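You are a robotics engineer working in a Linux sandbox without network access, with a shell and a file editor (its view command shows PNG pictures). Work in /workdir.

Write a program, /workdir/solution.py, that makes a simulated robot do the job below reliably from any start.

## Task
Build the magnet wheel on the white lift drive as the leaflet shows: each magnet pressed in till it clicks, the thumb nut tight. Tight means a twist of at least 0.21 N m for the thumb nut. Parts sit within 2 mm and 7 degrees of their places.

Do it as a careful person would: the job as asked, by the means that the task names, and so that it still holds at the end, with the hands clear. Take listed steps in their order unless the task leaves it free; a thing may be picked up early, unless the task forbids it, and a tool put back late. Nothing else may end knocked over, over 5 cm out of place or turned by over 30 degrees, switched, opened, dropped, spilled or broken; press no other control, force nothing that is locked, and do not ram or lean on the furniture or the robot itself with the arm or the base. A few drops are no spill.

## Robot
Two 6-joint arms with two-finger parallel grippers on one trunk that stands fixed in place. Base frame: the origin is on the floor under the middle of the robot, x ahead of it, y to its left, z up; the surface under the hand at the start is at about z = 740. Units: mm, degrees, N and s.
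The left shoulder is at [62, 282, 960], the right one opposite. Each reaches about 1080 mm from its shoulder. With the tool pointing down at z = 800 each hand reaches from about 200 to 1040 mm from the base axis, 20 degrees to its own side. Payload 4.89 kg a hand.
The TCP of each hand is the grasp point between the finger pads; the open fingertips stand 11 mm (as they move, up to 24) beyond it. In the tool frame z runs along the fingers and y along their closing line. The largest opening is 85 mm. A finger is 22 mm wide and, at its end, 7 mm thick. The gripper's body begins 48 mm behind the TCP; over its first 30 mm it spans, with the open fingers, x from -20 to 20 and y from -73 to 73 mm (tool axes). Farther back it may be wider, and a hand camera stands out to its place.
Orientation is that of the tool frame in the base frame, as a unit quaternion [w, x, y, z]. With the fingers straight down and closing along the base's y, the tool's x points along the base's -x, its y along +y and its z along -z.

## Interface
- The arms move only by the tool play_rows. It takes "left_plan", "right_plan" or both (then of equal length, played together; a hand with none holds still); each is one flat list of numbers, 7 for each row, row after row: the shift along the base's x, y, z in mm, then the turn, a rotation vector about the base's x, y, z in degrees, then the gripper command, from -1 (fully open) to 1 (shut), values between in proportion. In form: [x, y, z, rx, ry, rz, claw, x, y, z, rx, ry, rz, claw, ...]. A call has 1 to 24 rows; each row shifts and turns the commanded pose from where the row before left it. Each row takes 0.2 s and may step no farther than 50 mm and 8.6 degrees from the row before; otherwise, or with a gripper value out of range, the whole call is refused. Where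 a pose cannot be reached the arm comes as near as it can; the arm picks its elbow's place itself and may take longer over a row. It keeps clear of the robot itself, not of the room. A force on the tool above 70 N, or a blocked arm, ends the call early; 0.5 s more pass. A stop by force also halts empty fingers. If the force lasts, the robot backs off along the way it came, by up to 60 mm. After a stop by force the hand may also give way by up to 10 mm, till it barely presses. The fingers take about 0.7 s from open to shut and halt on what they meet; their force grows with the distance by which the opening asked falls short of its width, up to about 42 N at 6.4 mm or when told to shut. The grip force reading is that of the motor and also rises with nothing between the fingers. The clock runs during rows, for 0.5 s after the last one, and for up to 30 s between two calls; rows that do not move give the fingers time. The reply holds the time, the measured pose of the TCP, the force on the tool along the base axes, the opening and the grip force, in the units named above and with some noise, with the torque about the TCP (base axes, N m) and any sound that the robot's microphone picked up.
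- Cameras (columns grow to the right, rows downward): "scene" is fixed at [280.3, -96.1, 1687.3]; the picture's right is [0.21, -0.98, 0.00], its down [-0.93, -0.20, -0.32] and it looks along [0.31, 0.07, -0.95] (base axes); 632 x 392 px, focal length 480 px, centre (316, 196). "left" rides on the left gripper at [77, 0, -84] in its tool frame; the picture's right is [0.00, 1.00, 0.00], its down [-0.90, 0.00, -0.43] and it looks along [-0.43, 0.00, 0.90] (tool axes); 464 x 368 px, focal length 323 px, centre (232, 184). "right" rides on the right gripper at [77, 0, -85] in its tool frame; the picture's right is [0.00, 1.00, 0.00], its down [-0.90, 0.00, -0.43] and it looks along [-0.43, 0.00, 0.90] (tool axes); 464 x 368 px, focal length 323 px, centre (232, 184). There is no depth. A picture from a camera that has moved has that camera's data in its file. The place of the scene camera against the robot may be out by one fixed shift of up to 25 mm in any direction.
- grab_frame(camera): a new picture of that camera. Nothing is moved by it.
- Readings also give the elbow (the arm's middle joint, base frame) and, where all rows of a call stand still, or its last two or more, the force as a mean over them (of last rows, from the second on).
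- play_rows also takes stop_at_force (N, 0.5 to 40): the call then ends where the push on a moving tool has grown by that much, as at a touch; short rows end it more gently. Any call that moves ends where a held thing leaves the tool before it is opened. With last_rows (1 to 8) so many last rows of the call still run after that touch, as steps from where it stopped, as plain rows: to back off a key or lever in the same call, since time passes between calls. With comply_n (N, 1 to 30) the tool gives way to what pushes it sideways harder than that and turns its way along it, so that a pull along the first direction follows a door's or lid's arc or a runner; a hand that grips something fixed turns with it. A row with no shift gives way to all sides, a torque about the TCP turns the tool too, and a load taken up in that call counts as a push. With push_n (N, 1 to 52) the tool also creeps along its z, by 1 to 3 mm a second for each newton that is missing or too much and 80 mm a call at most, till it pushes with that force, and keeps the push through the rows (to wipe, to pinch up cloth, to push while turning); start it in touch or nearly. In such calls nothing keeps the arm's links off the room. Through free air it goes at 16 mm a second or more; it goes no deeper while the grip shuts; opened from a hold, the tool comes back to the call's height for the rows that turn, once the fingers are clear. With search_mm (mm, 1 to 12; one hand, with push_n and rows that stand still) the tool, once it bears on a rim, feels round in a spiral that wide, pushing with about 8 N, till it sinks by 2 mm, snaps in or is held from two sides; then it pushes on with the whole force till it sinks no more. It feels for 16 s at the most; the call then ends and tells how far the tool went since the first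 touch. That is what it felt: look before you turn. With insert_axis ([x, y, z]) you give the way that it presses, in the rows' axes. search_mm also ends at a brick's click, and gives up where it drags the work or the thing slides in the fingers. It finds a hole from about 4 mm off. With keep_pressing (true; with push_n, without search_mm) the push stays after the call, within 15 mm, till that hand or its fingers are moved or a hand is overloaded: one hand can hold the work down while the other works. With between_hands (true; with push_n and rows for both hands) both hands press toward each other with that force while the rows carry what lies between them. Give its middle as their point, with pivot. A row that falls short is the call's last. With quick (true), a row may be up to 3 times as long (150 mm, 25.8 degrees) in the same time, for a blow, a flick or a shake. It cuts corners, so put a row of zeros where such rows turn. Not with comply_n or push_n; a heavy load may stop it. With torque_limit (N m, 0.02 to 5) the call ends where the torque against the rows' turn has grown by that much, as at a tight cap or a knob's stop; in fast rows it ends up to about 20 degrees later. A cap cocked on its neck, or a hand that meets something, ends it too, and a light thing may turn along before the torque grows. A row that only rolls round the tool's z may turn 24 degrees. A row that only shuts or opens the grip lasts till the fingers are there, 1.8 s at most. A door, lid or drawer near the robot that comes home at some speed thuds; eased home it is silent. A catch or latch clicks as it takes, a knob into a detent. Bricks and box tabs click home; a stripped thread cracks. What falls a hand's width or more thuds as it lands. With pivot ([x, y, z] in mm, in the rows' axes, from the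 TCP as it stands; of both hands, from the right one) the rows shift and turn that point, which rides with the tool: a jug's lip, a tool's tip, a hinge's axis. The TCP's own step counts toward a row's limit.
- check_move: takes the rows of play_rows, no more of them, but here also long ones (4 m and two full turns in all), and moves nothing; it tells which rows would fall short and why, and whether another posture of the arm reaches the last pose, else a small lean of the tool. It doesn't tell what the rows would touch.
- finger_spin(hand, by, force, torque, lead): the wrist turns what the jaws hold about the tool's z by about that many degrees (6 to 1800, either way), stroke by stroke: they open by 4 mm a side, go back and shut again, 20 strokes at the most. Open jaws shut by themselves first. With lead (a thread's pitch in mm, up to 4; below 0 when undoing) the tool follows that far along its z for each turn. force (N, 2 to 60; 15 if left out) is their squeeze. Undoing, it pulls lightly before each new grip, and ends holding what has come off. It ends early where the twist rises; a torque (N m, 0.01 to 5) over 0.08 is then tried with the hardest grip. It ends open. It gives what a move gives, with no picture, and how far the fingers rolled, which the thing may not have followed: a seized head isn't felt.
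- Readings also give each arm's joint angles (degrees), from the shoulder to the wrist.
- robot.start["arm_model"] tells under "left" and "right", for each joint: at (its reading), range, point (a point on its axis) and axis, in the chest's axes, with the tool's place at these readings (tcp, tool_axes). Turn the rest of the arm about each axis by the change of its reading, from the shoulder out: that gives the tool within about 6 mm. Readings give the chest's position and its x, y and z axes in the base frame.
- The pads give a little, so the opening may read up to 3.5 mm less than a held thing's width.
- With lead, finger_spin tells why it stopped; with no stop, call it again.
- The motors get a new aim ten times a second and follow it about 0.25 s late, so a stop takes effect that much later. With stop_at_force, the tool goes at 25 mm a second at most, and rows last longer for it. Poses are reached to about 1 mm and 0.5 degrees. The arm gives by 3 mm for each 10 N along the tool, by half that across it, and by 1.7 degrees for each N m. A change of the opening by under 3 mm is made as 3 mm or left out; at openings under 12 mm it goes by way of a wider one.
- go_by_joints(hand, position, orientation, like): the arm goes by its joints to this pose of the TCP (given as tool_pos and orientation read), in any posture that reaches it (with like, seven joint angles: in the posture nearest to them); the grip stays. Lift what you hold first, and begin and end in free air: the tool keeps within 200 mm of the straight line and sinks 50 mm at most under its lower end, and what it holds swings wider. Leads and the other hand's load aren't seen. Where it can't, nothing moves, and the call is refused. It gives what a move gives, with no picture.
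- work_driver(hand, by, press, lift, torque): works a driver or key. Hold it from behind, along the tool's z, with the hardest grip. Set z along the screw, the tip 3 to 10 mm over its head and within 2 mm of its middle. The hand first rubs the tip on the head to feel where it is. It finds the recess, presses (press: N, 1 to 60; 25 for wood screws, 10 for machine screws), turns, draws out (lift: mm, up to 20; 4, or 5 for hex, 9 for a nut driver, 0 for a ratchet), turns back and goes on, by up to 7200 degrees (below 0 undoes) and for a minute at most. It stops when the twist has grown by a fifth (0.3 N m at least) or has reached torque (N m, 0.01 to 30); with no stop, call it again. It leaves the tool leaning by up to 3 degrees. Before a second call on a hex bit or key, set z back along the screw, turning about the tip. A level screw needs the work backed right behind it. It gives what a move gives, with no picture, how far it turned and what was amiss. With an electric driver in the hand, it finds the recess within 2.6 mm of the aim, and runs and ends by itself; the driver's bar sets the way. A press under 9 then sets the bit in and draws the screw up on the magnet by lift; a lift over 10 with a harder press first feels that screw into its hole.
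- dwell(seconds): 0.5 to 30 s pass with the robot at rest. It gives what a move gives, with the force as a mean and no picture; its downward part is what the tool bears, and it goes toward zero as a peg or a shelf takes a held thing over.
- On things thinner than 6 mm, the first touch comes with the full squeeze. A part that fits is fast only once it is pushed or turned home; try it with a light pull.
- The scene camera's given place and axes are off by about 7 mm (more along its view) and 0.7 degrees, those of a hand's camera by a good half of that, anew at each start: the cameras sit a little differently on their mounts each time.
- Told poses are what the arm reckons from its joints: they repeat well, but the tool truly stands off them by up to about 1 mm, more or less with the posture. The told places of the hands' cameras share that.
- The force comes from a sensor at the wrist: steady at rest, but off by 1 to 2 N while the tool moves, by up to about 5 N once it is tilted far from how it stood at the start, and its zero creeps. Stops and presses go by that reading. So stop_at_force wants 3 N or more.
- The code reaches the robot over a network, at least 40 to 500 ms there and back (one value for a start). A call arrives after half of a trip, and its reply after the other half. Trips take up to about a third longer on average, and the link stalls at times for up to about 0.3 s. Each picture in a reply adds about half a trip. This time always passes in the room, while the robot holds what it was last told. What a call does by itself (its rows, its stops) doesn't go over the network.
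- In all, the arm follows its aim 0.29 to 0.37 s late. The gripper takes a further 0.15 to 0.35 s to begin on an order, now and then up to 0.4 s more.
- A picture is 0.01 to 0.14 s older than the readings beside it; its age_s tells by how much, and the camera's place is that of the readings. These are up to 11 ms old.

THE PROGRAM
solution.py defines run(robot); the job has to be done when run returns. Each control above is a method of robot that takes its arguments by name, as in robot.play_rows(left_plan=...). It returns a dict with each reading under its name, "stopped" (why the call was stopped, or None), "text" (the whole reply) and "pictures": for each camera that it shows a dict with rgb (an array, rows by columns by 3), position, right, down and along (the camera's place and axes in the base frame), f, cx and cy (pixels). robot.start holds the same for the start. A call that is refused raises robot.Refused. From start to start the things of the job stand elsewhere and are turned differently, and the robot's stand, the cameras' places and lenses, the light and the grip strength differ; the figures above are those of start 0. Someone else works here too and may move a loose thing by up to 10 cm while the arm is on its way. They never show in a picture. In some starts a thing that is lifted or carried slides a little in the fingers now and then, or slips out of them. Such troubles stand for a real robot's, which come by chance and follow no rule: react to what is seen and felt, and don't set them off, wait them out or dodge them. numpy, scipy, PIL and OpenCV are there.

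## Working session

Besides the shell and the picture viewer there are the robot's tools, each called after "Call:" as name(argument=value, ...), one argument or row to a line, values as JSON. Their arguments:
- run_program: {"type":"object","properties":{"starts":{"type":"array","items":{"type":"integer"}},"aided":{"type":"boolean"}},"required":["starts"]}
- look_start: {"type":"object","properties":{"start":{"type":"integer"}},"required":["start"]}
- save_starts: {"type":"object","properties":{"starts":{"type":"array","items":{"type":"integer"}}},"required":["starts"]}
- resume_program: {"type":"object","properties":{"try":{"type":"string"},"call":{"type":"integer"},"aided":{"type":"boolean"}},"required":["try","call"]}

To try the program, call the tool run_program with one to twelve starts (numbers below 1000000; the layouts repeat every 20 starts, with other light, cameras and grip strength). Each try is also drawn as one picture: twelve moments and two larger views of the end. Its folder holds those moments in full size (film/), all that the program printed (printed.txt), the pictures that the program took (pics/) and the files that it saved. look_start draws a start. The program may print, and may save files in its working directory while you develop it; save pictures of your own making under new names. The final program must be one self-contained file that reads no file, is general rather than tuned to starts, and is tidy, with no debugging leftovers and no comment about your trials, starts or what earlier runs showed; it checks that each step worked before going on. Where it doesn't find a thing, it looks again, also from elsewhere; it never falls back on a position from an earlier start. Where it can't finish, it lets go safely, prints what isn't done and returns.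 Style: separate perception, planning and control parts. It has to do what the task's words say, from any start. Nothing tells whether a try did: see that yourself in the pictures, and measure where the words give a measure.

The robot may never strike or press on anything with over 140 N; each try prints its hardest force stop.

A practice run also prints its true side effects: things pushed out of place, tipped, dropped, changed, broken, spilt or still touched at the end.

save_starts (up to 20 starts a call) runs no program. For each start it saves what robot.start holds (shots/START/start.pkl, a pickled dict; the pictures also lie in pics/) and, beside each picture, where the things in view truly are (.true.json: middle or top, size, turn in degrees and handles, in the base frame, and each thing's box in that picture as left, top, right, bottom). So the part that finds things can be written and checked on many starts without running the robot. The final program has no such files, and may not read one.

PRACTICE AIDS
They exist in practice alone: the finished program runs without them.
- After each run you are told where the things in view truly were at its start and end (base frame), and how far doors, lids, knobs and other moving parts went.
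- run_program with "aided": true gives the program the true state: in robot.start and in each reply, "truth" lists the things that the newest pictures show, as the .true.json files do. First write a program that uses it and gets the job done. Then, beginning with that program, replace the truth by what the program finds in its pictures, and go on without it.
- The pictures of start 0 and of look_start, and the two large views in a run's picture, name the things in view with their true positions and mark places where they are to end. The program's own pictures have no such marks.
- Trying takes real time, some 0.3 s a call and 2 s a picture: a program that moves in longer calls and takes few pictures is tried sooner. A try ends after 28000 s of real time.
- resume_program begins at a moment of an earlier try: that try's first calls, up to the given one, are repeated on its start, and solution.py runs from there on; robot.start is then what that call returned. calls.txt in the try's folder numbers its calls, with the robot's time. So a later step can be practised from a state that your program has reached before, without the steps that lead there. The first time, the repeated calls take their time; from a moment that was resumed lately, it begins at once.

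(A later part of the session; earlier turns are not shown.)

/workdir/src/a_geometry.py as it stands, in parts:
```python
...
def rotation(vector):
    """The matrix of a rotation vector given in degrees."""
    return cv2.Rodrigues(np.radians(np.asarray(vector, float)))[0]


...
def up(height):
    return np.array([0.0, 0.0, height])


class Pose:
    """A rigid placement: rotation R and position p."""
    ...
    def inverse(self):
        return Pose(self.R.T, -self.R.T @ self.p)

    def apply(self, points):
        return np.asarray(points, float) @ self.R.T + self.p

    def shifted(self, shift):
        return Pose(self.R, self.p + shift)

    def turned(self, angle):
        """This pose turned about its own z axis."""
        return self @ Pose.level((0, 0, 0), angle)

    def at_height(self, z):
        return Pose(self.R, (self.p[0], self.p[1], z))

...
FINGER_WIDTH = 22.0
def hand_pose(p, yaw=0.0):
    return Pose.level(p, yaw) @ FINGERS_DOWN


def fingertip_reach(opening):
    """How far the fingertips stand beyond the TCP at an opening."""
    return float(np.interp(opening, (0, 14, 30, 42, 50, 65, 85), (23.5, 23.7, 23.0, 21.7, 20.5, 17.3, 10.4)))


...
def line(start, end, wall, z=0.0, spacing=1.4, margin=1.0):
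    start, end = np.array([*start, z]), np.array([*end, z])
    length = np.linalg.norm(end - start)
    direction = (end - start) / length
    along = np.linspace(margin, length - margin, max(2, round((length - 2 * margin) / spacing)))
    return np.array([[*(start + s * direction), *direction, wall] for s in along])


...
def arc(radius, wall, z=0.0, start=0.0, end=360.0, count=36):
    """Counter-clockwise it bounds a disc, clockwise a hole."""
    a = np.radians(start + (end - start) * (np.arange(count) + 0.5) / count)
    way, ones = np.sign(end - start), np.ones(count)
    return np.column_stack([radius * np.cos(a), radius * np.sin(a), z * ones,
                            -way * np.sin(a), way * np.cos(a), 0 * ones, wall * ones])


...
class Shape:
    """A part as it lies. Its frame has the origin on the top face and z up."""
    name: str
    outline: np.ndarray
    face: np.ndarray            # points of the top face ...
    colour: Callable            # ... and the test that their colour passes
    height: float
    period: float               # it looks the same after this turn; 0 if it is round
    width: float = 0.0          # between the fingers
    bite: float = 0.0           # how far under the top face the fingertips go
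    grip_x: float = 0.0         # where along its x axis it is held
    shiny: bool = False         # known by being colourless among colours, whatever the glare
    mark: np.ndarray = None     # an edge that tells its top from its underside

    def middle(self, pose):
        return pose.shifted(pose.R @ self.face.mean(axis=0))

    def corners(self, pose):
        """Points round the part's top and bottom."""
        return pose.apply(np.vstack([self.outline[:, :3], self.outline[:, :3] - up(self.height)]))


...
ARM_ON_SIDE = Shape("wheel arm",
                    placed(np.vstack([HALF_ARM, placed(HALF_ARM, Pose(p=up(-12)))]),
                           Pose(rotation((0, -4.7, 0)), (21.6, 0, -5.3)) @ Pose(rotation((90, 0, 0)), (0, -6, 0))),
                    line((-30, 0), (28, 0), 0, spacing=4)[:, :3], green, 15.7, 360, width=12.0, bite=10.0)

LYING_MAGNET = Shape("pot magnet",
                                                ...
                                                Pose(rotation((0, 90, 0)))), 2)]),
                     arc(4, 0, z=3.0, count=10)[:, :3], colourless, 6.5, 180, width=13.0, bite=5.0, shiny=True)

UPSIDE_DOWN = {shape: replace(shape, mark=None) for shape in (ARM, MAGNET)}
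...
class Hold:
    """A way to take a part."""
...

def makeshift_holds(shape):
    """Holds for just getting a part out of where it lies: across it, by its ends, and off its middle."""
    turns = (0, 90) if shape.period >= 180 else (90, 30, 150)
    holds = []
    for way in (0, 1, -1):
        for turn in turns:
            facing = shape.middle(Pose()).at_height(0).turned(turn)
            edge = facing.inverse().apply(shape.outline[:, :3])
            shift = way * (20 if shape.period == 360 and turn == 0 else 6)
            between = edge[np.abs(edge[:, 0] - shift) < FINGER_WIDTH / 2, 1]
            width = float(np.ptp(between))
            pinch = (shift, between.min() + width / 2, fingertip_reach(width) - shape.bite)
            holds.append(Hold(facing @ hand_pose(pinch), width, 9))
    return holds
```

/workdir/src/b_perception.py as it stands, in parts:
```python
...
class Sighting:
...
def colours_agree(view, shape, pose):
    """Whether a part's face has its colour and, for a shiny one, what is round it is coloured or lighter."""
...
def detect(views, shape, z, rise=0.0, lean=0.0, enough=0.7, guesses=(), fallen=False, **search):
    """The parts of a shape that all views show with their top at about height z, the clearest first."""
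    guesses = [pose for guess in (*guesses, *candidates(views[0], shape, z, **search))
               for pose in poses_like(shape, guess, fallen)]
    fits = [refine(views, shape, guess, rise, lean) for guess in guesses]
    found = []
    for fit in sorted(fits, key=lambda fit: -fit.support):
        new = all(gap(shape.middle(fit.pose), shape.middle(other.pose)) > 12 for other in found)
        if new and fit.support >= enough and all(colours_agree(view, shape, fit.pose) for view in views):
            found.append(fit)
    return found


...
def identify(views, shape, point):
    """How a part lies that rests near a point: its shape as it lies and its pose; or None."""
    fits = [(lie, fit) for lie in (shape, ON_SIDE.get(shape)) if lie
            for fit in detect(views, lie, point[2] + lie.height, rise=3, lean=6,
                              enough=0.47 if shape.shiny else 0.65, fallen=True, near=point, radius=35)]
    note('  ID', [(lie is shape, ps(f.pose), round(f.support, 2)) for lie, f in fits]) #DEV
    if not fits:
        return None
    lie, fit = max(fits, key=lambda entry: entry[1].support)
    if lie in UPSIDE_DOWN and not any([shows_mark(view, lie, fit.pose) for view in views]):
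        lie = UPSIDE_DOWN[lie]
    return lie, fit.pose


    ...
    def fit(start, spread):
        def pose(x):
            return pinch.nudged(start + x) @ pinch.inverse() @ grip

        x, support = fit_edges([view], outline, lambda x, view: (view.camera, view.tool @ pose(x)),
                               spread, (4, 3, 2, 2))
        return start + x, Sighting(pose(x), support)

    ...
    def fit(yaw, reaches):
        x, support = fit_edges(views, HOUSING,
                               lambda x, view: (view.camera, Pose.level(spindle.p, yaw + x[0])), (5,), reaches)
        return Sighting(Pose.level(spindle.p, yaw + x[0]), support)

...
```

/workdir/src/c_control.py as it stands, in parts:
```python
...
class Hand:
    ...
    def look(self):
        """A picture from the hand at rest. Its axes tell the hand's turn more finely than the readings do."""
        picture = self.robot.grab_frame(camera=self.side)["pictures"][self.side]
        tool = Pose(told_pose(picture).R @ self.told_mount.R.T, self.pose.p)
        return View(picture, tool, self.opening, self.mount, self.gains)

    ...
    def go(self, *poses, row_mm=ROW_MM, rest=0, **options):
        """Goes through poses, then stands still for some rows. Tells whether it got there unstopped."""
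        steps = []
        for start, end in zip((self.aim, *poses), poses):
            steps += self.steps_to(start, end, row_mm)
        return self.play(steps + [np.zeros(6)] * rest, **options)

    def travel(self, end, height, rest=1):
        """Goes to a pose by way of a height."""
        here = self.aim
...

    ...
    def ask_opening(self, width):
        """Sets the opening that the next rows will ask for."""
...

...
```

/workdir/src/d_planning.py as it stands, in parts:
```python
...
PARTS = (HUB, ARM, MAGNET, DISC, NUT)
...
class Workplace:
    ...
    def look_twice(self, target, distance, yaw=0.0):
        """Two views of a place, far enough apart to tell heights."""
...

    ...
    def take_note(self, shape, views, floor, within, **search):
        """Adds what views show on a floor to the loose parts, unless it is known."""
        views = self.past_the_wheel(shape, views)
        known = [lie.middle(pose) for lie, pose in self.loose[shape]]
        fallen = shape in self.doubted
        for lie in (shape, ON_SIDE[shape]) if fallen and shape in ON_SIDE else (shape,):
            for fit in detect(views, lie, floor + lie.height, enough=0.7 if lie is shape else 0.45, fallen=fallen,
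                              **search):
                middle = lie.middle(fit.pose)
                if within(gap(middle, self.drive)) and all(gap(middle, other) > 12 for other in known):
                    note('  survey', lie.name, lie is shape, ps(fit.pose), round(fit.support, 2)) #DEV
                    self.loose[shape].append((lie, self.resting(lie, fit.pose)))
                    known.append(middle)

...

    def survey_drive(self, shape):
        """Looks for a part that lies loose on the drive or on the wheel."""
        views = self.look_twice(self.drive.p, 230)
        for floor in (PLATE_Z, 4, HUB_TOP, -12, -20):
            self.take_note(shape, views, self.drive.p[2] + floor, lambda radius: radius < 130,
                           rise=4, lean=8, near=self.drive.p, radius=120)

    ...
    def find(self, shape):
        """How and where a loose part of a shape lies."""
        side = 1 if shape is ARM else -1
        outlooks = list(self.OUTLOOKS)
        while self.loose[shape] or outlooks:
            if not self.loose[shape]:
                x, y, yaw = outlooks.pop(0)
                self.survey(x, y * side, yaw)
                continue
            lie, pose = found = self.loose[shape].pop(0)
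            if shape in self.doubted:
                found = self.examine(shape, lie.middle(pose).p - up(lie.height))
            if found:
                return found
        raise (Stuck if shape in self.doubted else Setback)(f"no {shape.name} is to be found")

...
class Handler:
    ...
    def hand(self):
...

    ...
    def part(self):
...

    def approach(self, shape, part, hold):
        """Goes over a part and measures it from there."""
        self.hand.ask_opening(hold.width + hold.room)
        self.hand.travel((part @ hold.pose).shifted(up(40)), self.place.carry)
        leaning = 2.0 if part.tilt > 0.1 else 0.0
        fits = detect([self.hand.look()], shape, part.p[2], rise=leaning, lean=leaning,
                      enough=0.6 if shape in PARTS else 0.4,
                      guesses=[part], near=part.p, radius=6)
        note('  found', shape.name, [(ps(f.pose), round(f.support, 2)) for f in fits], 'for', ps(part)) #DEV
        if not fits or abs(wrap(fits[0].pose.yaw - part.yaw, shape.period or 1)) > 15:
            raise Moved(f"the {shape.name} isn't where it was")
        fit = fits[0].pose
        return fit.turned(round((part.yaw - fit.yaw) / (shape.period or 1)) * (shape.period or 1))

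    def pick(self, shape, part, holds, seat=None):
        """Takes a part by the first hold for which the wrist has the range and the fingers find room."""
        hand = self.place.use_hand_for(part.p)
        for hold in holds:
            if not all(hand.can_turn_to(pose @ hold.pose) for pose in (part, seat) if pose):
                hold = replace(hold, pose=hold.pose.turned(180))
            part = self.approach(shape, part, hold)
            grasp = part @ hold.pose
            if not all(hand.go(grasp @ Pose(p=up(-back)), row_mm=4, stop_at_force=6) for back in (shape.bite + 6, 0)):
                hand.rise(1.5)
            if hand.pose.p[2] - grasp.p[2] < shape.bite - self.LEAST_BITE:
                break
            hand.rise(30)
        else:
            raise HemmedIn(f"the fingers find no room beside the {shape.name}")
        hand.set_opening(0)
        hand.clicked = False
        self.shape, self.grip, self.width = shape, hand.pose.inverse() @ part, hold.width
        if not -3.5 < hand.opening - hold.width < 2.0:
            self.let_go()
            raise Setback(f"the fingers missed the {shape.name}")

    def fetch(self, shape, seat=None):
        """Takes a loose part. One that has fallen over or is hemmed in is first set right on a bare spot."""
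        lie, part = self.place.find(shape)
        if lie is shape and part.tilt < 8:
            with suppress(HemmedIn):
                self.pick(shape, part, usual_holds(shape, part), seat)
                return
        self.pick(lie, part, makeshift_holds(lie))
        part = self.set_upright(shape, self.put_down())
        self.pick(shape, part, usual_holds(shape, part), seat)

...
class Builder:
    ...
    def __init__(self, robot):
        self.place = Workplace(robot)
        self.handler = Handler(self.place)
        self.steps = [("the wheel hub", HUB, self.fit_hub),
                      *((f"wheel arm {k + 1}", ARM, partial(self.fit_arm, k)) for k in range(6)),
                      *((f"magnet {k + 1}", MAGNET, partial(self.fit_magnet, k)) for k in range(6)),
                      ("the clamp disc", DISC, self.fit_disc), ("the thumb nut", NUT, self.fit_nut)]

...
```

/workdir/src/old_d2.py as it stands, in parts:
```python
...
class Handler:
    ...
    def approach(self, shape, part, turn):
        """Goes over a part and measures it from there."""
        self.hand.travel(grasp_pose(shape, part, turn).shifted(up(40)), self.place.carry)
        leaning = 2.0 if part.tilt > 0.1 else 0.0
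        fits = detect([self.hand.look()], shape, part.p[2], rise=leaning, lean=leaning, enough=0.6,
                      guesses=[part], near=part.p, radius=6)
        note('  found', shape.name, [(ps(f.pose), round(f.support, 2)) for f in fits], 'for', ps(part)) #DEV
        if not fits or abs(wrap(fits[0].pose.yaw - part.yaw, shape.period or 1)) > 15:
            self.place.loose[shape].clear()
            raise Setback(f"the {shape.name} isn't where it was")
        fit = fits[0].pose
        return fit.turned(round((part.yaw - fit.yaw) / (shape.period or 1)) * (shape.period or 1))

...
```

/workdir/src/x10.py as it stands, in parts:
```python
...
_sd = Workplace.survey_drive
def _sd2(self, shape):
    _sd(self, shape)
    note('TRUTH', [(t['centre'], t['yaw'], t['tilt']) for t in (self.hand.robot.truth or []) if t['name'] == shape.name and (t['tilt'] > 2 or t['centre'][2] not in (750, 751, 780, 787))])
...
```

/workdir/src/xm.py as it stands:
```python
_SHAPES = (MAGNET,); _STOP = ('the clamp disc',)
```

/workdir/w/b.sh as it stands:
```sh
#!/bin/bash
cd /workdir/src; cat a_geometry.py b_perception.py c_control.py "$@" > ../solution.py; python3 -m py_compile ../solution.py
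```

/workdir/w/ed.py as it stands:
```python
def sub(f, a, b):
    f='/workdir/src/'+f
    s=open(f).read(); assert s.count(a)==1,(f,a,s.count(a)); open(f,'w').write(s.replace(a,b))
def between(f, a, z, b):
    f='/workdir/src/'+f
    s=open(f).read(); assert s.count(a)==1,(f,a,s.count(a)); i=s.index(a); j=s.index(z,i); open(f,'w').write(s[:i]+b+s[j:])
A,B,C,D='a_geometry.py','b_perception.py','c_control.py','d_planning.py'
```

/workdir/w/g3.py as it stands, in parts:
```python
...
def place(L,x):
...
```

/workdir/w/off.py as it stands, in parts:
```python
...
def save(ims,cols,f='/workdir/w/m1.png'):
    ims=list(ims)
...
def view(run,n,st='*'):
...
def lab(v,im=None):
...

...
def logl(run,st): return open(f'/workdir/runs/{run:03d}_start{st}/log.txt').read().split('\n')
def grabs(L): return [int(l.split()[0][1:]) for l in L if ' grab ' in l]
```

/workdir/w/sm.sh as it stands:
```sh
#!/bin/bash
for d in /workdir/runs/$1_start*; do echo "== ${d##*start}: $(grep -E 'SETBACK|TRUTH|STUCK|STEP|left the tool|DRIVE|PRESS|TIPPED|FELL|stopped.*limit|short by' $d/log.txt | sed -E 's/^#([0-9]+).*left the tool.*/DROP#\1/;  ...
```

View /workdir/w/m1.png

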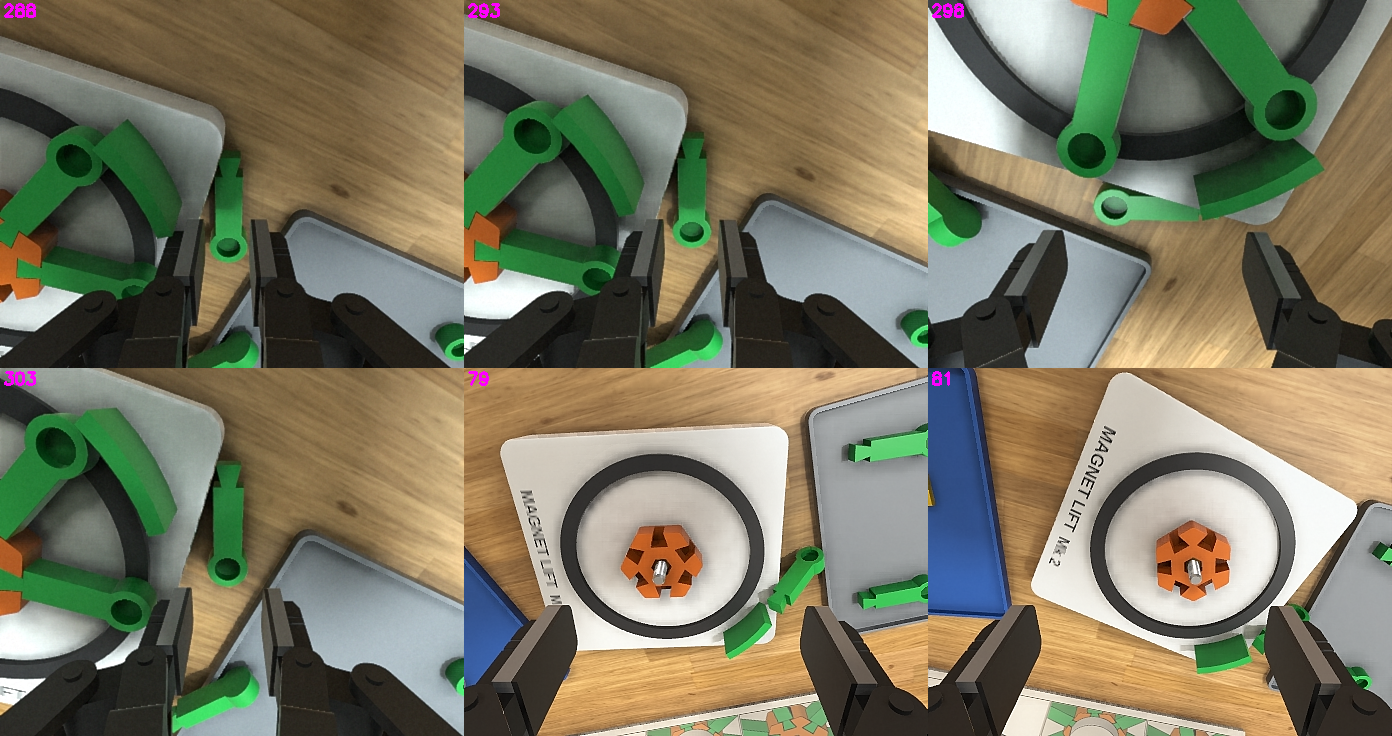

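```bash
cd /workdir; python3 - <<'E'
exec(open('/workdir/w/ed.py').read())
sub(A,'''    mark: np.ndarray = None     # an edge''','''    clarity: float = 1.0        # how much of its outline shows, against that of an upright part
    mark: np.ndarray = None     # an edge''')
sub(A,'''                    line((-30, 0), (28, 0), 0, spacing=4)[:, :3], green, 15.7, 360, width=12.0, bite=10.0)''','''                    line((-30, 0), (28, 0), 0, spacing=4)[:, :3], green, 15.7, 360,
                    width=12.0, bite=10.0, clarity=0.9)''')
sub(A,'''                     arc(4, 0, z=3.0, count=10)[:, :3], colourless, 6.5, 180, width=13.0, bite=5.0, shiny=True)''','''                     arc(4, 0, z=3.0, count=10)[:, :3], colourless, 6.5, 180,
                     width=13.0, bite=5.0, shiny=True, clarity=0.68)''')
between(A,'def makeshift_holds','    return holds','''def makeshift_holds(shape, wall_turn):
    """Holds for just getting a part out: square to it or to a wall, on its middle or off it."""
    holds = []
    for way in (0, 1, -1):
        for turn in (0, 90, wall_turn, wall_turn + 90):
            facing = shape.middle(Pose()).at_height(0).turned(turn)
            edge = facing.inverse().apply(shape.outline[:, :3])
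            shift = way * (20 if np.ptp(edge[:, 0]) > 58 else 7)
            between = edge[np.abs(edge[:, 0] - shift) < FINGER_WIDTH / 2, 1]
            width = float(np.ptp(between))
            pinch = (shift, between.min() + width / 2, fingertip_reach(width) - shape.bite)
            holds.append(Hold(facing @ hand_pose(pinch), width, 9))
''')
sub(B,'''        if new and fit.support >= enough and all(colours_agree(view, shape, fit.pose) for view in views):''','''        clear = fit.support >= enough * shape.clarity
        if new and clear and all(colours_agree(view, shape, fit.pose) for view in views):''')
sub(B,'''            for fit in detect(views, lie, point[2] + lie.height, rise=3, lean=6,
                              enough=0.47 if shape.shiny else 0.65, fallen=True, near=point, radius=35)]''','''            for fit in detect(views, lie, point[2] + lie.height, rise=3, lean=8, enough=0.67, fallen=True,
                              near=point, radius=35)]''')
sub(D,'''detect(views, lie, floor + lie.height, enough=0.7 if lie is shape else 0.45, fallen=fallen,
                              **search):''','''detect(views, lie, floor + lie.height, fallen=fallen, **search):''')
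sub(D,'''        fits = detect([self.hand.look()], shape, part.p[2], rise=leaning, lean=leaning,
                      enough=0.6 if shape in PARTS else 0.4,
''','''        fits = detect([self.hand.look()], shape, part.p[2], rise=leaning, lean=leaning, enough=0.6,
''')
sub(D,'''        self.hand.ask_opening(hold.width + hold.room)
        self.hand.travel((part @ hold.pose).shifted(up(40)), self.place.carry)
''','''        hover = (part @ hold.pose).shifted(up(40))
        self.hand.ask_opening(hold.width + hold.room)
        self.hand.travel(hover.at_height(max(hover.p[2], self.place.carry)), self.place.carry, rest=0)
        self.hand.go(hover, row_mm=5, rest=1, stop_at_force=6)
''')
sub(D,"makeshift_holds(lie))","makeshift_holds(lie, self.place.drive.yaw - part.yaw))")
sub(D,'''        self.shape, self.grip, self.width = shape, hand.pose.inverse() @ part, hold.width
        if not -3.5 < hand.opening - hold.width < 2.0:''','''        self.shape, self.grip, self.width = shape, hand.pose.inverse() @ part, hand.opening
        if not shape.width - 3.5 < hand.opening < hold.width + 2:''')
sub(D,'''    def survey_drive(self, shape):
        """Looks for a part that lies loose on the drive or on the wheel."""
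        views = self.look_twice(self.drive.p, 230)
''','''    def survey_drive(self, shape, yaw=0.0):
        """Looks for a part that lies loose on the drive or on the wheel, or leans on them."""
        views = self.look_twice(self.drive.p, 250, yaw)
''')
between(D,'        outlooks = list(self.OUTLOOKS)','            lie, pose = found','''        looks = [partial(self.survey, x, y * side, yaw) for x, y, yaw in self.OUTLOOKS]
        if shape in self.doubted:
            looks[3:3] = [partial(self.survey_drive, shape, yaw) for yaw in (90, -90)]
        while self.loose[shape] or looks:
            if not self.loose[shape]:
                looks.pop(0)()
                continue
''')
E
grep -B12 -A6 "^#384" runs/025_start5/log.txt | grep -v " grab " | sed -E "s/ M\[[^]]*\]//; s/\{'stop_at_force': ([0-9]+)\}/S\1/; s/stopped in row ([0-9]+) \(left hand\)/@\1/; s/wheel arm//" | cut -c1-170; grep -B3 -A1 "^#152" runs/025_start9/log.txt | cut -c1-200; for s in 0 5 7; do grep -B2 "isn't where" runs/025_start$s/log.txt | grep found | cut -c1-200; done; w/b.sh d_planning.py dev.py x10.py xm.py
```

```text
  found  [('(623.87,137.33,752.50|-3.98 t0.0)', 0.94)] for (623.91,137.39,752.50|-4.06 t0.0)
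#374 1068.3 play l n7 S6 [605.4, 138.8, 781.7] y-4.0 t0.3 F[0.3, 0.2, 1.1] w23.2 g0.1 
#375 1069.9 play l n4 S6 [605.1, 138.9, 776.0] y-4.0 t0.3 F[0.9, 0.4, 1.3] w23.2 g0.2 @4: TOUCH
#376 1071.0 play l n1  [605.0, 138.8, 777.2] y-4.0 t0.3 F[0.1, 0.3, 0.4] w23.2 g0.0 
#377 1072.2 play l n1  [605.2, 138.7, 807.4] y-4.0 t0.3 F[0.3, -0.4, -0.3] w23.2 g0.1 
#378 1076.3 play l n16  [603.2, 139.0, 801.2] y85.9 t0.1 F[0.4, 0.3, 0.2] w72.0 g0.1 
  found  [('(624.01,137.14,752.50|-4.13 t0.0)', 1.0)] for (623.87,137.33,752.50|-3.98 t0.0)
#380 1080.7 play l n7 S6 [603.5, 138.8, 776.0] y85.9 t0.1 F[0.4, -0.1, 0.6] w72.0 g0.1 
#381 1082.8 play l n4 S6 [603.4, 138.8, 764.6] y85.9 t0.1 F[0.7, -0.3, 1.9] w72.5 g0.5 @4: TOUCH
#382 1084.0 play l n1  [603.3, 138.8, 765.5] y85.9 t0.1 F[0.1, -0.5, 0.2] w72.0 g0.1 
#383 1086.4 play l n2  [603.2, 138.7, 767.3] y85.9 t0.0 F[-0.2, 0.5, 5.7] w63.3 g34.8 
#384 1088.6 play l n16  [548.2, 100.8, 869.2] y58.4 t0.2 F[-0.2, 0.0, 0.1] w52.1 g0.0 @7: the held thing left the tool; the commanded pose is now the measured one
#386 1091.9 play l n10  [430.4, 118.4, 893.1] y-0.2 t0.4 F[0.4, 0.7, 0.0] w0.0 g26.8 
#388 1094.3 play l n5  [399.9, 122.1, 792.7] y-0.2 t0.4 F[0.5, -0.4, 0.7] w0.0 g26.4 
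#389 1098.5 play l n17 S4 [399.7, 122.2, 764.1] y-0.2 t0.4 F[0.8, -0.3, 1.3] w0.0 g26.5 @17: TOUCH
#390 1100.7 play l n2  [399.8, 122.3, 764.2] y-0.2 t0.2 F[-0.2, 0.5, 0.2] w72.0 g0.1 
#149 459.4 play l n4 {'stop_at_force': 6} [666.4, 318.8, 770.7] y-82.3 t0.2 F[0.2, 0.4, -0.2] M[-0.08, 0.02, 0.01] w28.3 g0.1 
#150 461.5 play l n2  [666.4, 318.7, 770.6] y-81.9 t0.3 F[-0.1, -0.3, -0.2] M[0.04, -0.03, 0.0] w13.9 g21.1 
#151 462.9 play l n2  [666.3, 318.4, 849.8] y-81.9 t0.4 F[-0.1, 0.0, -0.9] M[-0.02, -0.03, -0.01] w13.9 g21.6 
#152 464.6 play l n13  [653.8, 270.4, 849.9] y-57.4 t0.4 F[-0.5, 0.0, -0.3] M[-0.01, -0.07, 0.02] w0.0 g15.4 stopped in row 4 (left hand): the held thing left the tool; the commanded pose is now the m
#153 466.1 play l n2  [653.8, 270.4, 850.0] y-57.5 t0.4 F[-0.4, -0.2, -0.1] M[0.02, -0.08, 0.0] w0.0 g16.1 
  found wheel arm [] for (669.63,291.30,755.40|-81.93 t0.0)
  found wheel arm [('(583.60,136.42,764.69|44.56 t1.1)', 0.89), ('(594.82,147.53,763.06|-135.34 t1.2)', 0.73)] for (589.14,142.23,762.60|-134.89 t29.6)
  found wheel arm [('(589.75,109.05,755.99|-10.56 t2.1)', 0.47)] for (590.99,109.66,755.98|170.17 t1.2)
  found wheel arm [('(587.42,108.08,756.50|169.56 t0.0)', 0.87)] for (582.20,109.19,756.50|-10.74 t0.0)
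```

```bash
cd /workdir; python3 - <<'E'
exec(open('/workdir/w/ed.py').read())
between(A,'    middle = shape.middle(Pose())\n    pitches','\n\n@dataclass(frozen=True)\nclass Hold','''    middle = shape.middle(Pose())
    pitches = (0, -20, 20, -40, 40) if fallen and shape.period == 360 else (0,)
    return [guess @ middle.turned(turn) @ Pose(rotation((0, pitch, 0))) @ middle.inverse()
            for pitch in pitches for turn in ((0, 180) if shape is ARM_ON_SIDE else (0,))]
''')
E
w/b.sh d_planning.py dev.py x10.py xm.py
```

```text
(no output)
```

Call:
run_program(
  starts=[4,1,3,18],
  aided=true,
)

```text
start 4: the program ran to its end; ended at 2151 s after 1009 calls; force stops 0; side effects: none; picture: runs/026_start4/film.png
truly, at the start (base frame, mm): lift drive middle [657.0, 76.0, 772.0], turned -101.0 degrees; wheel hub middle [704.0, -103.0, 751.0], turned -76.0 degrees; wheel arm middle [593.0, 362.0, 750.0], turned -86.0 degrees; wheel arm middle [593.0, 258.0, 750.0], turned 84.0 degrees; wheel arm middle [655.0, 362.0, 750.0], turned -96.0 degrees; wheel arm middle [655.0, 258.0, 750.0], turned 95.0 degrees; wheel arm middle [717.0, 362.0, 750.0], turned -82.0 degrees; wheel arm middle [717.0, 258.0, 750.0], turned 88.0 degrees; clamp disc middle [704.0, -179.0, 749.0], turned -90.0 degrees; pot magnet middle [590.0, -123.0, 751.0], turned 90.0 degrees; pot magnet middle [590.0, -173.0, 751.0], turned 90.0 degrees; pot magnet middle [590.0, -223.0, 751.0], turned 90.0 degrees; pot magnet middle [636.0, -123.0, 751.0], turned 90.0 degrees; pot magnet middle [636.0, -173.0, 751.0], turned 90.0 degrees; pot magnet middle [636.0, -223.0, 751.0], turned 90.0 degrees; thumb nut middle [704.0, -247.0, 751.0], turned 90.0 degrees
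truly, at the end (base frame, mm): lift drive middle [657.0, 76.0, 772.0], turned -101.0 degrees; wheel hub middle [663.0, 75.0, 778.0], turned -105.0 degrees; wheel arm middle [630.0, 108.0, 780.0], turned 135.0 degrees; wheel arm middle [650.0, 30.0, 780.0], turned -108.0 degrees; wheel arm middle [618.0, 63.0, 780.0], turned -166.0 degrees; wheel arm middle [674.0, 121.0, 780.0], turned 77.0 degrees; wheel arm middle [697.0, 43.0, 780.0], turned -42.0 degrees; wheel arm middle [709.0, 89.0, 780.0], turned 18.0 degrees; clamp disc middle [704.0, -179.0, 749.0], turned -90.0 degrees; pot magnet middle [566.0, -99.0, 751.0], turned -19.0 degrees; pot magnet middle [649.0, 29.0, 793.0], turned 139.0 degrees; pot magnet middle [713.0, 29.0, 787.0], turned -12.0 degrees; pot magnet middle [643.0, 10.0, 787.0], turned -18.0 degrees; pot magnet middle [682.0, 38.0, 776.0], turned -126.0 degrees; pot magnet middle [729.0, 95.0, 787.0], turned 107.0 degrees; arm tray middle [655.0, 310.0, 744.0], turned -90.0 degrees
Setback: the pot magnet slipped out of the fingers.
Setback: the pot magnet slipped out of the fingers.
Setback: the pot magnet slipped out of the fingers.
Setback: the pot magnet slipped out of the fingers.
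Setback: the fingers find no room beside the pot magnet.
Setback: the fingers find no room beside the pot magnet.
Setback: the fingers find no room beside the pot magnet.
Setback: the fingers find no room beside the pot magnet.
Setback: the fingers find no room beside the pot magnet.
Stopped: too many setbacks. Not fitted: magnet 4, magnet 5, magnet 6, the clamp disc, the thumb nut.

start 1: the program crashed; ended at 1051 s after 468 calls; force stops 0; side effects: none; picture: runs/026_start1/film.png
truly, at the start (base frame, mm): lift drive middle [696.0, 68.0, 772.0], turned -19.0 degrees; wheel hub middle [757.0, -120.0, 751.0], turned -78.0 degrees; wheel arm middle [643.0, 362.0, 750.0], turned -86.0 degrees; wheel arm middle [643.0, 258.0, 750.0], turned 84.0 degrees; wheel arm middle [705.0, 362.0, 750.0], turned -96.0 degrees; wheel arm middle [705.0, 258.0, 750.0], turned 95.0 degrees; wheel arm middle [767.0, 362.0, 750.0], turned -82.0 degrees; wheel arm middle [767.0, 258.0, 750.0], turned 88.0 degrees; clamp disc middle [754.0, -196.0, 749.0], turned -92.0 degrees; pot magnet middle [642.0, -136.0, 751.0], turned 88.0 degrees; pot magnet middle [641.0, -186.0, 751.0], turned 88.0 degrees; pot magnet middle [639.0, -236.0, 751.0], turned 88.0 degrees; pot magnet middle [688.0, -138.0, 751.0], turned 88.0 degrees; pot magnet middle [687.0, -188.0, 751.0], turned 88.0 degrees; pot magnet middle [685.0, -238.0, 751.0], turned 88.0 degrees; thumb nut middle [752.0, -264.0, 751.0], turned 88.0 degrees
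truly, at the end (base frame, mm): lift drive middle [696.0, 68.0, 772.0], turned -19.0 degrees; wheel hub middle [698.0, 74.0, 778.0], turned -81.0 degrees; wheel arm middle [662.0, 44.0, 780.0], turned -139.0 degrees; wheel arm middle [742.0, 58.0, 780.0], turned -19.0 degrees; wheel arm middle [692.0, 121.0, 780.0], turned 96.0 degrees; wheel arm middle [653.0, 90.0, 780.0], turned 161.0 degrees; wheel arm middle [706.0, 28.0, 780.0], turned -79.0 degrees; wheel arm middle [734.0, 105.0, 780.0], turned 41.0 degrees; clamp disc middle [755.0, -197.0, 749.0], turned -92.0 degrees; pot magnet middle [690.0, 142.0, 787.0], turned -116.0 degrees; pot magnet middle [578.0, 57.0, 747.0], turned 69.0 degrees; pot magnet middle [750.0, 118.0, 787.0], turned 129.0 degrees; pot magnet middle [762.0, 52.0, 787.0], turned 70.0 degrees; pot magnet middle [669.0, 114.0, 777.0], turned 104.0 degrees; pot magnet middle [633.0, 97.0, 787.0], turned -102.0 degrees; thumb nut middle [752.0, -265.0, 751.0], turned 88.0 degrees
Setback: the wheel arm isn't where it was.
Setback: the pot magnet slipped out of the fingers.
Setback: the pot magnet slipped out of the fingers.
Setback: the pot magnet slipped out of the fingers.
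Setback: the pot magnet slipped out of the fingers.
Traceback (most recent call last):
  File "solution.py", line 1455, in run
    _run(_SPY[0])
    ~~~~^^^^^^^^^
  File "solution.py", line 1411, in run
    builder.build()
    ~~~~~~~~~~~~~^^
  File "solution.py", line 1396, in build
    self.attempt(*self.steps[0][1:])
    ~~~~~~~~~~~~^^^^^^^^^^^^^^^^^^^^
  File "solution.py", line 1375, in attempt
    seat = step()
  File "solution.py", line 1295, in fit_magnet
    seat = self.magnet_in_socket(index) or self.bring_magnet(index)
                                           ~~~~~~~~~~~~~~~~~^^^^^^^
  File "solution.py", line 1315, in bring_magnet
    handler.fetch(MAGNET)
    ~~~~~~~~~~~~~^^^^^^^^
  File "solution.py", line 1108, in fetch
    lie, part = self.place.find(shape)
                ~~~~~~~~~~~~~~~^^^^^^^
  File "solution.py", line 1021, in find
    looks.pop(0)()
    ~~~~~~~~~~~~^^
TypeError: _sd2() takes 2 positional arguments but 3 were given

start 3: the program ran to its end; ended at 700 s after 318 calls; force stops 0; side effects: none; picture: runs/026_start3/film.png
truly, at the start (base frame, mm): lift drive middle [631.0, 67.0, 772.0], turned -98.0 degrees; wheel hub middle [708.0, -131.0, 751.0], turned -82.0 degrees; wheel arm middle [593.0, 362.0, 750.0], turned -86.0 degrees; wheel arm middle [593.0, 258.0, 750.0], turned 84.0 degrees; wheel arm middle [655.0, 362.0, 750.0], turned -96.0 degrees; wheel arm middle [655.0, 258.0, 750.0], turned 95.0 degrees; wheel arm middle [717.0, 362.0, 750.0], turned -82.0 degrees; wheel arm middle [717.0, 258.0, 750.0], turned 88.0 degrees; clamp disc middle [700.0, -207.0, 749.0], turned -96.0 degrees; pot magnet middle [593.0, -138.0, 751.0], turned 84.0 degrees; pot magnet middle [587.0, -188.0, 751.0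], turned 84.0 degrees; pot magnet middle [582.0, -238.0, 751.0], turned 84.0 degrees; pot magnet middle [638.0, -144.0, 751.0], turned 84.0 degrees; pot magnet middle [633.0, -193.0, 751.0], turned 84.0 degrees; pot magnet middle [627.0, -243.0, 751.0], turned 84.0 degrees; thumb nut middle [692.0, -274.0, 751.0], turned 84.0 degrees
truly, at the end (base frame, mm): lift drive middle [631.0, 67.0, 772.0], turned -98.0 degrees; wheel hub middle [637.0, 66.0, 778.0], turned -99.0 degrees; wheel arm middle [674.0, 36.0, 780.0], turned -38.0 degrees; wheel arm middle [630.0, 19.0, 780.0], turned -98.0 degrees; wheel arm middle [601.0, 96.0, 780.0], turned 141.0 degrees; wheel arm middle [682.0, 83.0, 780.0], turned 21.0 degrees; wheel arm middle [593.0, 50.0, 780.0], turned -160.0 degrees; wheel arm middle [644.0, 113.0, 780.0], turned 82.0 degrees; clamp disc middle [700.0, -207.0, 749.0], turned -96.0 degrees; pot magnet middle [587.0, -188.0, 751.0], turned 84.0 degrees; pot magnet middle [638.0, -144.0, 751.0], turned 84.0 degrees; pot magnet middle [633.0, -193.0, 751.0], turned 84.0 degrees; arm tray middle [655.0, 310.0, 744.0], turned -90.0 degrees; magnet tray middle [651.0, -195.0, 744.0], turned -96.0 degrees; magnet wheel leaflet middle [911.0, -17.0, 873.0], turned -97.0 degrees
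Setback: the pot magnet slipped out of the fingers.
Setback: the pot magnet isn't where it was.
Setback: the pot magnet isn't where it was.
Setback: the pot magnet isn't where it was.
Setback: the pot magnet isn't where it was.
Setback: the pot magnet isn't where it was.
Stopped: too many setbacks. Not fitted: magnet 1, magnet 2, magnet 3, magnet 4, magnet 5, magnet 6, the clamp disc, the thumb nut.

start 18: the program ran to its end; ended at 1784 s after 842 calls; force stops 0; side effects: none; picture: runs/026_start18/film.png
truly, at the start (base frame, mm): lift drive middle [557.0, 19.0, 772.0], turned 106.0 degrees; wheel hub middle [663.0, -166.0, 751.0], turned -71.0 degrees; wheel arm middle [543.0, 312.0, 750.0], turned -86.0 degrees; wheel arm middle [543.0, 208.0, 750.0], turned 84.0 degrees; wheel arm middle [605.0, 312.0, 750.0], turned -96.0 degrees; wheel arm middle [605.0, 208.0, 750.0], turned 95.0 degrees; wheel arm middle [667.0, 312.0, 750.0], turned -82.0 degrees; wheel arm middle [667.0, 208.0, 750.0], turned 88.0 degrees; clamp disc middle [670.0, -242.0, 749.0], turned -85.0 degrees; pot magnet middle [551.0, -197.0, 751.0], turned 95.0 degrees; pot magnet middle [556.0, -247.0, 751.0], turned 95.0 degrees; pot magnet middle [560.0, -296.0, 751.0], turned 95.0 degrees; pot magnet middle [597.0, -193.0, 751.0], turned 95.0 degrees; pot magnet middle [602.0, -242.0, 751.0], turned 95.0 degrees; pot magnet middle [606.0, -292.0, 751.0], turned 95.0 degrees; thumb nut middle [676.0, -310.0, 751.0], turned 95.0 degrees
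truly, at the end (base frame, mm): lift drive middle [557.0, 19.0, 772.0], turned 106.0 degrees; wheel hub middle [551.0, 18.0, 778.0], turned -76.0 degrees; wheel arm middle [585.0, 50.0, 780.0], turned 44.0 degrees; wheel arm middle [539.0, 63.0, 780.0], turned 104.0 degrees; wheel arm middle [596.0, 5.0, 780.0], turned -15.0 degrees; wheel arm middle [517.0, -16.0, 780.0], turned -135.0 degrees; wheel arm middle [505.0, 30.0, 780.0], turned 165.0 degrees; wheel arm middle [562.0, -28.0, 780.0], turned -76.0 degrees; clamp disc middle [670.0, -242.0, 749.0], turned -85.0 degrees; pot magnet middle [485.0, 36.0, 787.0], turned -100.0 degrees; pot magnet middle [567.0, -49.0, 787.0], turned -26.0 degrees; pot magnet middle [534.0, 84.0, 787.0], turned -82.0 degrees; pot magnet middle [581.0, -107.0, 747.0], turned -18.0 degrees; pot magnet middle [502.0, -30.0, 787.0], turned 41.0 degrees; thumb nut middle [676.0, -310.0, 751.0], turned 95.0 degrees; arm tray middle [605.0, 260.0, 744.0], turned -90.0 degrees
Setback: the pot magnet slipped out of the fingers.
Setback: the pot magnet slipped out of the fingers.
Setback: the pot magnet slipped out of the fingers.
Setback: the pot magnet slipped out of the fingers.
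Setback: the pot magnet slipped out of the fingers.
Setback: the fingers find no room beside the pot magnet.
Setback: the pot magnet isn't where it was.
Setback: the pot magnet isn't where it was.
Setback: the pot magnet isn't where it was.
Setback: the pot magnet isn't where it was.
Stopped: too many setbacks. Not fitted: magnet 5, magnet 6, the clamp disc, the thumb nut.
```

```bash
cd /workdir; sed -i 's/def _sd2(self, shape):/def _sd2(self, shape, yaw=0):/; s/_sd(self, shape)$/_sd(self, shape, yaw)/' src/x10.py; cat > w/sm2.sh <<'E'
#!/bin/bash
bash /workdir/w/sm.sh $1 | sed -E 's/(wheel arm|pot magnet) slipped out of the fingers; //g; s/FELL (wheel arm|pot magnet) [0-9]+\/[0-9]+/F/g; s/fingers find no room beside the (wheel arm|pot magnet)/NOROOM/g; s/(wheel arm|pot magnet) isn.t where it was/MOVED/g; s/\.0//g; s/TRUTH /T/g' | python3 -c "
import sys,re
for l in sys.stdin:
    out=[];last=None
    for p in l.strip().split('; '):
        if p.startswith('T['):
            if p==last: continue
            last=p
        out.append(p)
    print('; '.join(out))"
E
bash w/sm2.sh 026; for s in 3 18 4; do echo == $s; grep -E "^  (ID|found|survey)|SETBACK" runs/026_start$s/log.txt | sed 's/pot magnet//' | tail -$([ $s = 4 ] && echo 16 || echo 12) | cut -c1-170; done
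```

```text
== 1: [arm(2)] MOVED; [magnet(0)] F; T[([660, -146, 755], 148, 90)]; [magnet(1)] F; [magnet(2)] F; T[([660, -146, 755], 148, 90), ([669, 114, 777], 104, 90)]; [magnet(3)] tip; F; T[([578, 57, 747], 69, 90), ([669, 114, 777], 104, 90)];
== 18: [magnet(0)] F; T[([558, -17, 793], 173, 0)]; [magnet(1)] F; T[]; [magnet(2)] F; T[([581, -107, 747], -18, 90)]; [magnet(3)] F; [magnet(4)] F; T[([533, -271, 751], -15, 90), ([581, -107, 747], -18, 90)]; NOROOM; MOVED; MOVED; MOVED; MOVED; STUCK too many setbacks;
== 3: [magnet(0)] F; T[([781, -123, 747], -79, 180)]; MOVED; MOVED; MOVED; MOVED; MOVED; STUCK too many setbacks;
== 4: [magnet(0)] F; T[]; [magnet(1)] F; T[([566, -99, 751], -19, 90)]; [magnet(2)] F; T[([566, -99, 751], -19, 90), ([682, 38, 776], -126, 90)]; [magnet(3)] F; T[([566, -99, 751], -19, 90), ([649, 29, 793], 139, 0), ([682, 38, 776], -126, 90)]; NOROOM; NOROOM; NOROOM; NOROOM; NOROOM; STUCK too many setbacks;
== 3
  found  [] for (711.33,24.50,769.42|81.82 t0.0)
SETBACK the  isn't where it was
  survey  False (702.73,33.76,781.52|76.80 t0.0) 0.51
  survey  False (714.54,29.60,766.50|73.72 t0.0) 0.49
  survey  False (554.40,126.77,766.79|170.97 t0.0) 0.48
  ID []
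  ID []
  ID [(False, '(710.41,18.55,769.93|81.95 t0.0)', 0.48)]
  found  [('(712.80,14.50,769.93|82.80 t0.0)', 0.5)] for (710.41,18.55,769.93|81.95 t0.0)
  found  [] for (712.80,14.50,769.93|82.80 t0.0)
SETBACK the  isn't where it was
  survey  False (716.10,29.67,764.66|78.61 t0.0) 0.55
== 18
  survey  False (574.25,-102.84,758.93|72.93 t0.0) 0.48
  ID []
  ID []
  ID []
  ID []
  survey  False (533.03,-270.70,750.71|75.30 t0.0) 0.72
  survey  False (578.79,-106.55,746.38|75.29 t0.0) 0.61
  ID [(False, '(532.78,-270.33,751.45|74.56 t0.0)', 0.67)]
  found  [('(534.05,-269.94,750.40|94.24 t0.0)', 0.5)] for (532.78,-270.33,750.40|74.56 t0.0)
SETBACK the  isn't where it was
  survey  False (642.11,0.40,770.92|110.46 t0.0) 0.5
  survey  False (624.32,77.37,765.58|106.74 t0.0) 0.49
== 4
  found  [('(565.66,-99.37,750.50|70.31 t0.0)', 0.76)] for (565.52,-99.24,750.50|68.67 t0.0)
  found  [('(566.46,-99.46,750.50|72.37 t0.0)', 0.89)] for (565.66,-99.37,750.50|70.31 t0.0)
  found  [('(565.41,-99.36,750.50|70.21 t0.0)', 0.63)] for (566.46,-99.46,750.50|72.37 t0.0)
  found  [('(565.25,-99.38,750.50|71.29 t0.0)', 0.76)] for (565.41,-99.36,750.50|70.21 t0.0)
  found  [('(565.64,-99.30,750.50|73.51 t0.0)', 0.89)] for (565.25,-99.38,750.50|71.29 t0.0)
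  found  [('(565.51,-99.14,750.50|72.66 t0.0)', 0.54)] for (565.64,-99.30,750.50|73.51 t0.0)
  found  [('(565.69,-99.37,750.50|72.23 t0.0)', 0.78)] for (565.51,-99.14,750.50|72.66 t0.0)
  found  [('(565.10,-99.47,750.50|71.37 t0.0)', 0.7)] for (565.69,-99.37,750.50|72.23 t0.0)
  found  [('(565.63,-99.35,750.50|72.27 t0.0)', 0.76)] for (565.10,-99.47,750.50|71.37 t0.0)
  found  [('(566.04,-99.31,750.50|70.95 t0.0)', 0.74)] for (565.63,-99.35,750.50|72.27 t0.0)
  found  [('(565.61,-99.23,750.50|71.01 t0.0)', 0.74)] for (566.04,-99.31,750.50|70.95 t0.0)
  found  [('(564.80,-99.24,750.50|68.84 t0.0)', 0.65)] for (565.61,-99.23,750.50|71.01 t0.0)
SETBACK the fingers find no room beside the 
  survey  False (682.57,36.81,774.10|140.81 t0.0) 0.64
  survey  False (583.51,139.88,767.64|168.75 t0.0) 0.52
  survey  False (567.83,59.58,766.93|168.14 t0.0) 0.48
```

```bash
cd /workdir/w; cat > r7.py <<'E'
exec(open('/workdir/w/off.py').read())
ims=[]
def before(L,key,k=-1,n=1):
    i=[j for j,l in enumerate(L) if l.startswith(key)][k]; return grabs(L[:i])[-n:]
L=logl(26,3)
for n in before(L,"  ID [(False",-1,3)[:2]: ims.append(lab(view(26,n,3)))
L=logl(26,18)
for n in before(L,"  found",-1)+before(L,"SETBACK the fingers find no",0): ims.append(lab(view(26,n,18)))
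i=[j for j,l in enumerate(L) if 'no room' in l][0]; print('\n'.join(l[:150] for l in L[i-14:i] if 'TOUCH' in l or 'found' in l or 'stop_at' in l))
L=logl(26,4)
i=[j for j,l in enumerate(L) if 'no room' in l][-1]; print([l.split('] y')[0].split('[')[-1]+' y'+l.split('] y')[1][:5] for l in L[i-90:i] if 'TOUCH' in l])
for n in grabs(L[:i])[-12:-10]: ims.append(lab(view(26,n,4)))
save(ims,3)
E
python3 r7.py
```

```text
  found pot magnet [('(531.87,-269.34,750.40|69.59 t0.0)', 0.46)] for (533.62,-270.08,750.40|75.90 t0.0)
#596 1256.0 play r n8 {'stop_at_force': 6} [533.1, -275.2, 780.8] y102.8 t0.5 F[0.6, -0.4, 1.4] M[0.11, 0.1, -0.06] w26.8 g0.0 
#597 1257.5 play r n3 {'stop_at_force': 6} [533.9, -276.1, 771.4] y102.8 t0.4 F[-0.4, 0.5, 6.3] M[-0.03, 0.08, -0.04] w26.8 g0.1 
#601 1270.0 play r n10 {'stop_at_force': 6} [539.3, -267.8, 809.4] y-167.6 t0.4 F[0.7, 0.2, 0.5] M[0.01, 0.12, -0.03] w26.8 g0.0 
  found pot magnet [('(534.11,-270.27,750.40|76.41 t0.0)', 0.67)] for (531.87,-269.34,750.40|69.59 t0.0)
#603 1273.0 play r n8 {'stop_at_force': 6} [540.8, -267.6, 780.3] y-160.9 t0.2 F[1.0, 0.2, 1.4] M[0.02, 0.15, -0.05] w26.8 g0.0 
#604 1274.5 play r n3 {'stop_at_force': 6} [540.8, -267.6, 771.6] y-160.9 t0.2 F[0.6, -0.5, 1.4] M[0.12, 0.05, -0.03] w26.8 g0.0 stopped in row 3 (rig
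['566.8, -98.9, 772.7 y162.4', '565.6, -99.6, 771.8 y-99.3', '565.1, -98.9, 772.6 y-8.3 ', '567.9, -92.6, 772.7 y73.5 ', '558.9, -97.0, 773.0 y162.6', '565.1, -106.8, 772.5 y-97.2', '563.7, -106.8, 772.7 y72.5 ', '572.7, -101.7, 771.9 y161.1', '566.4, -92.1, 772.7 y-98.9', '558.0, -98.1, 772.6 y-10.6']
```

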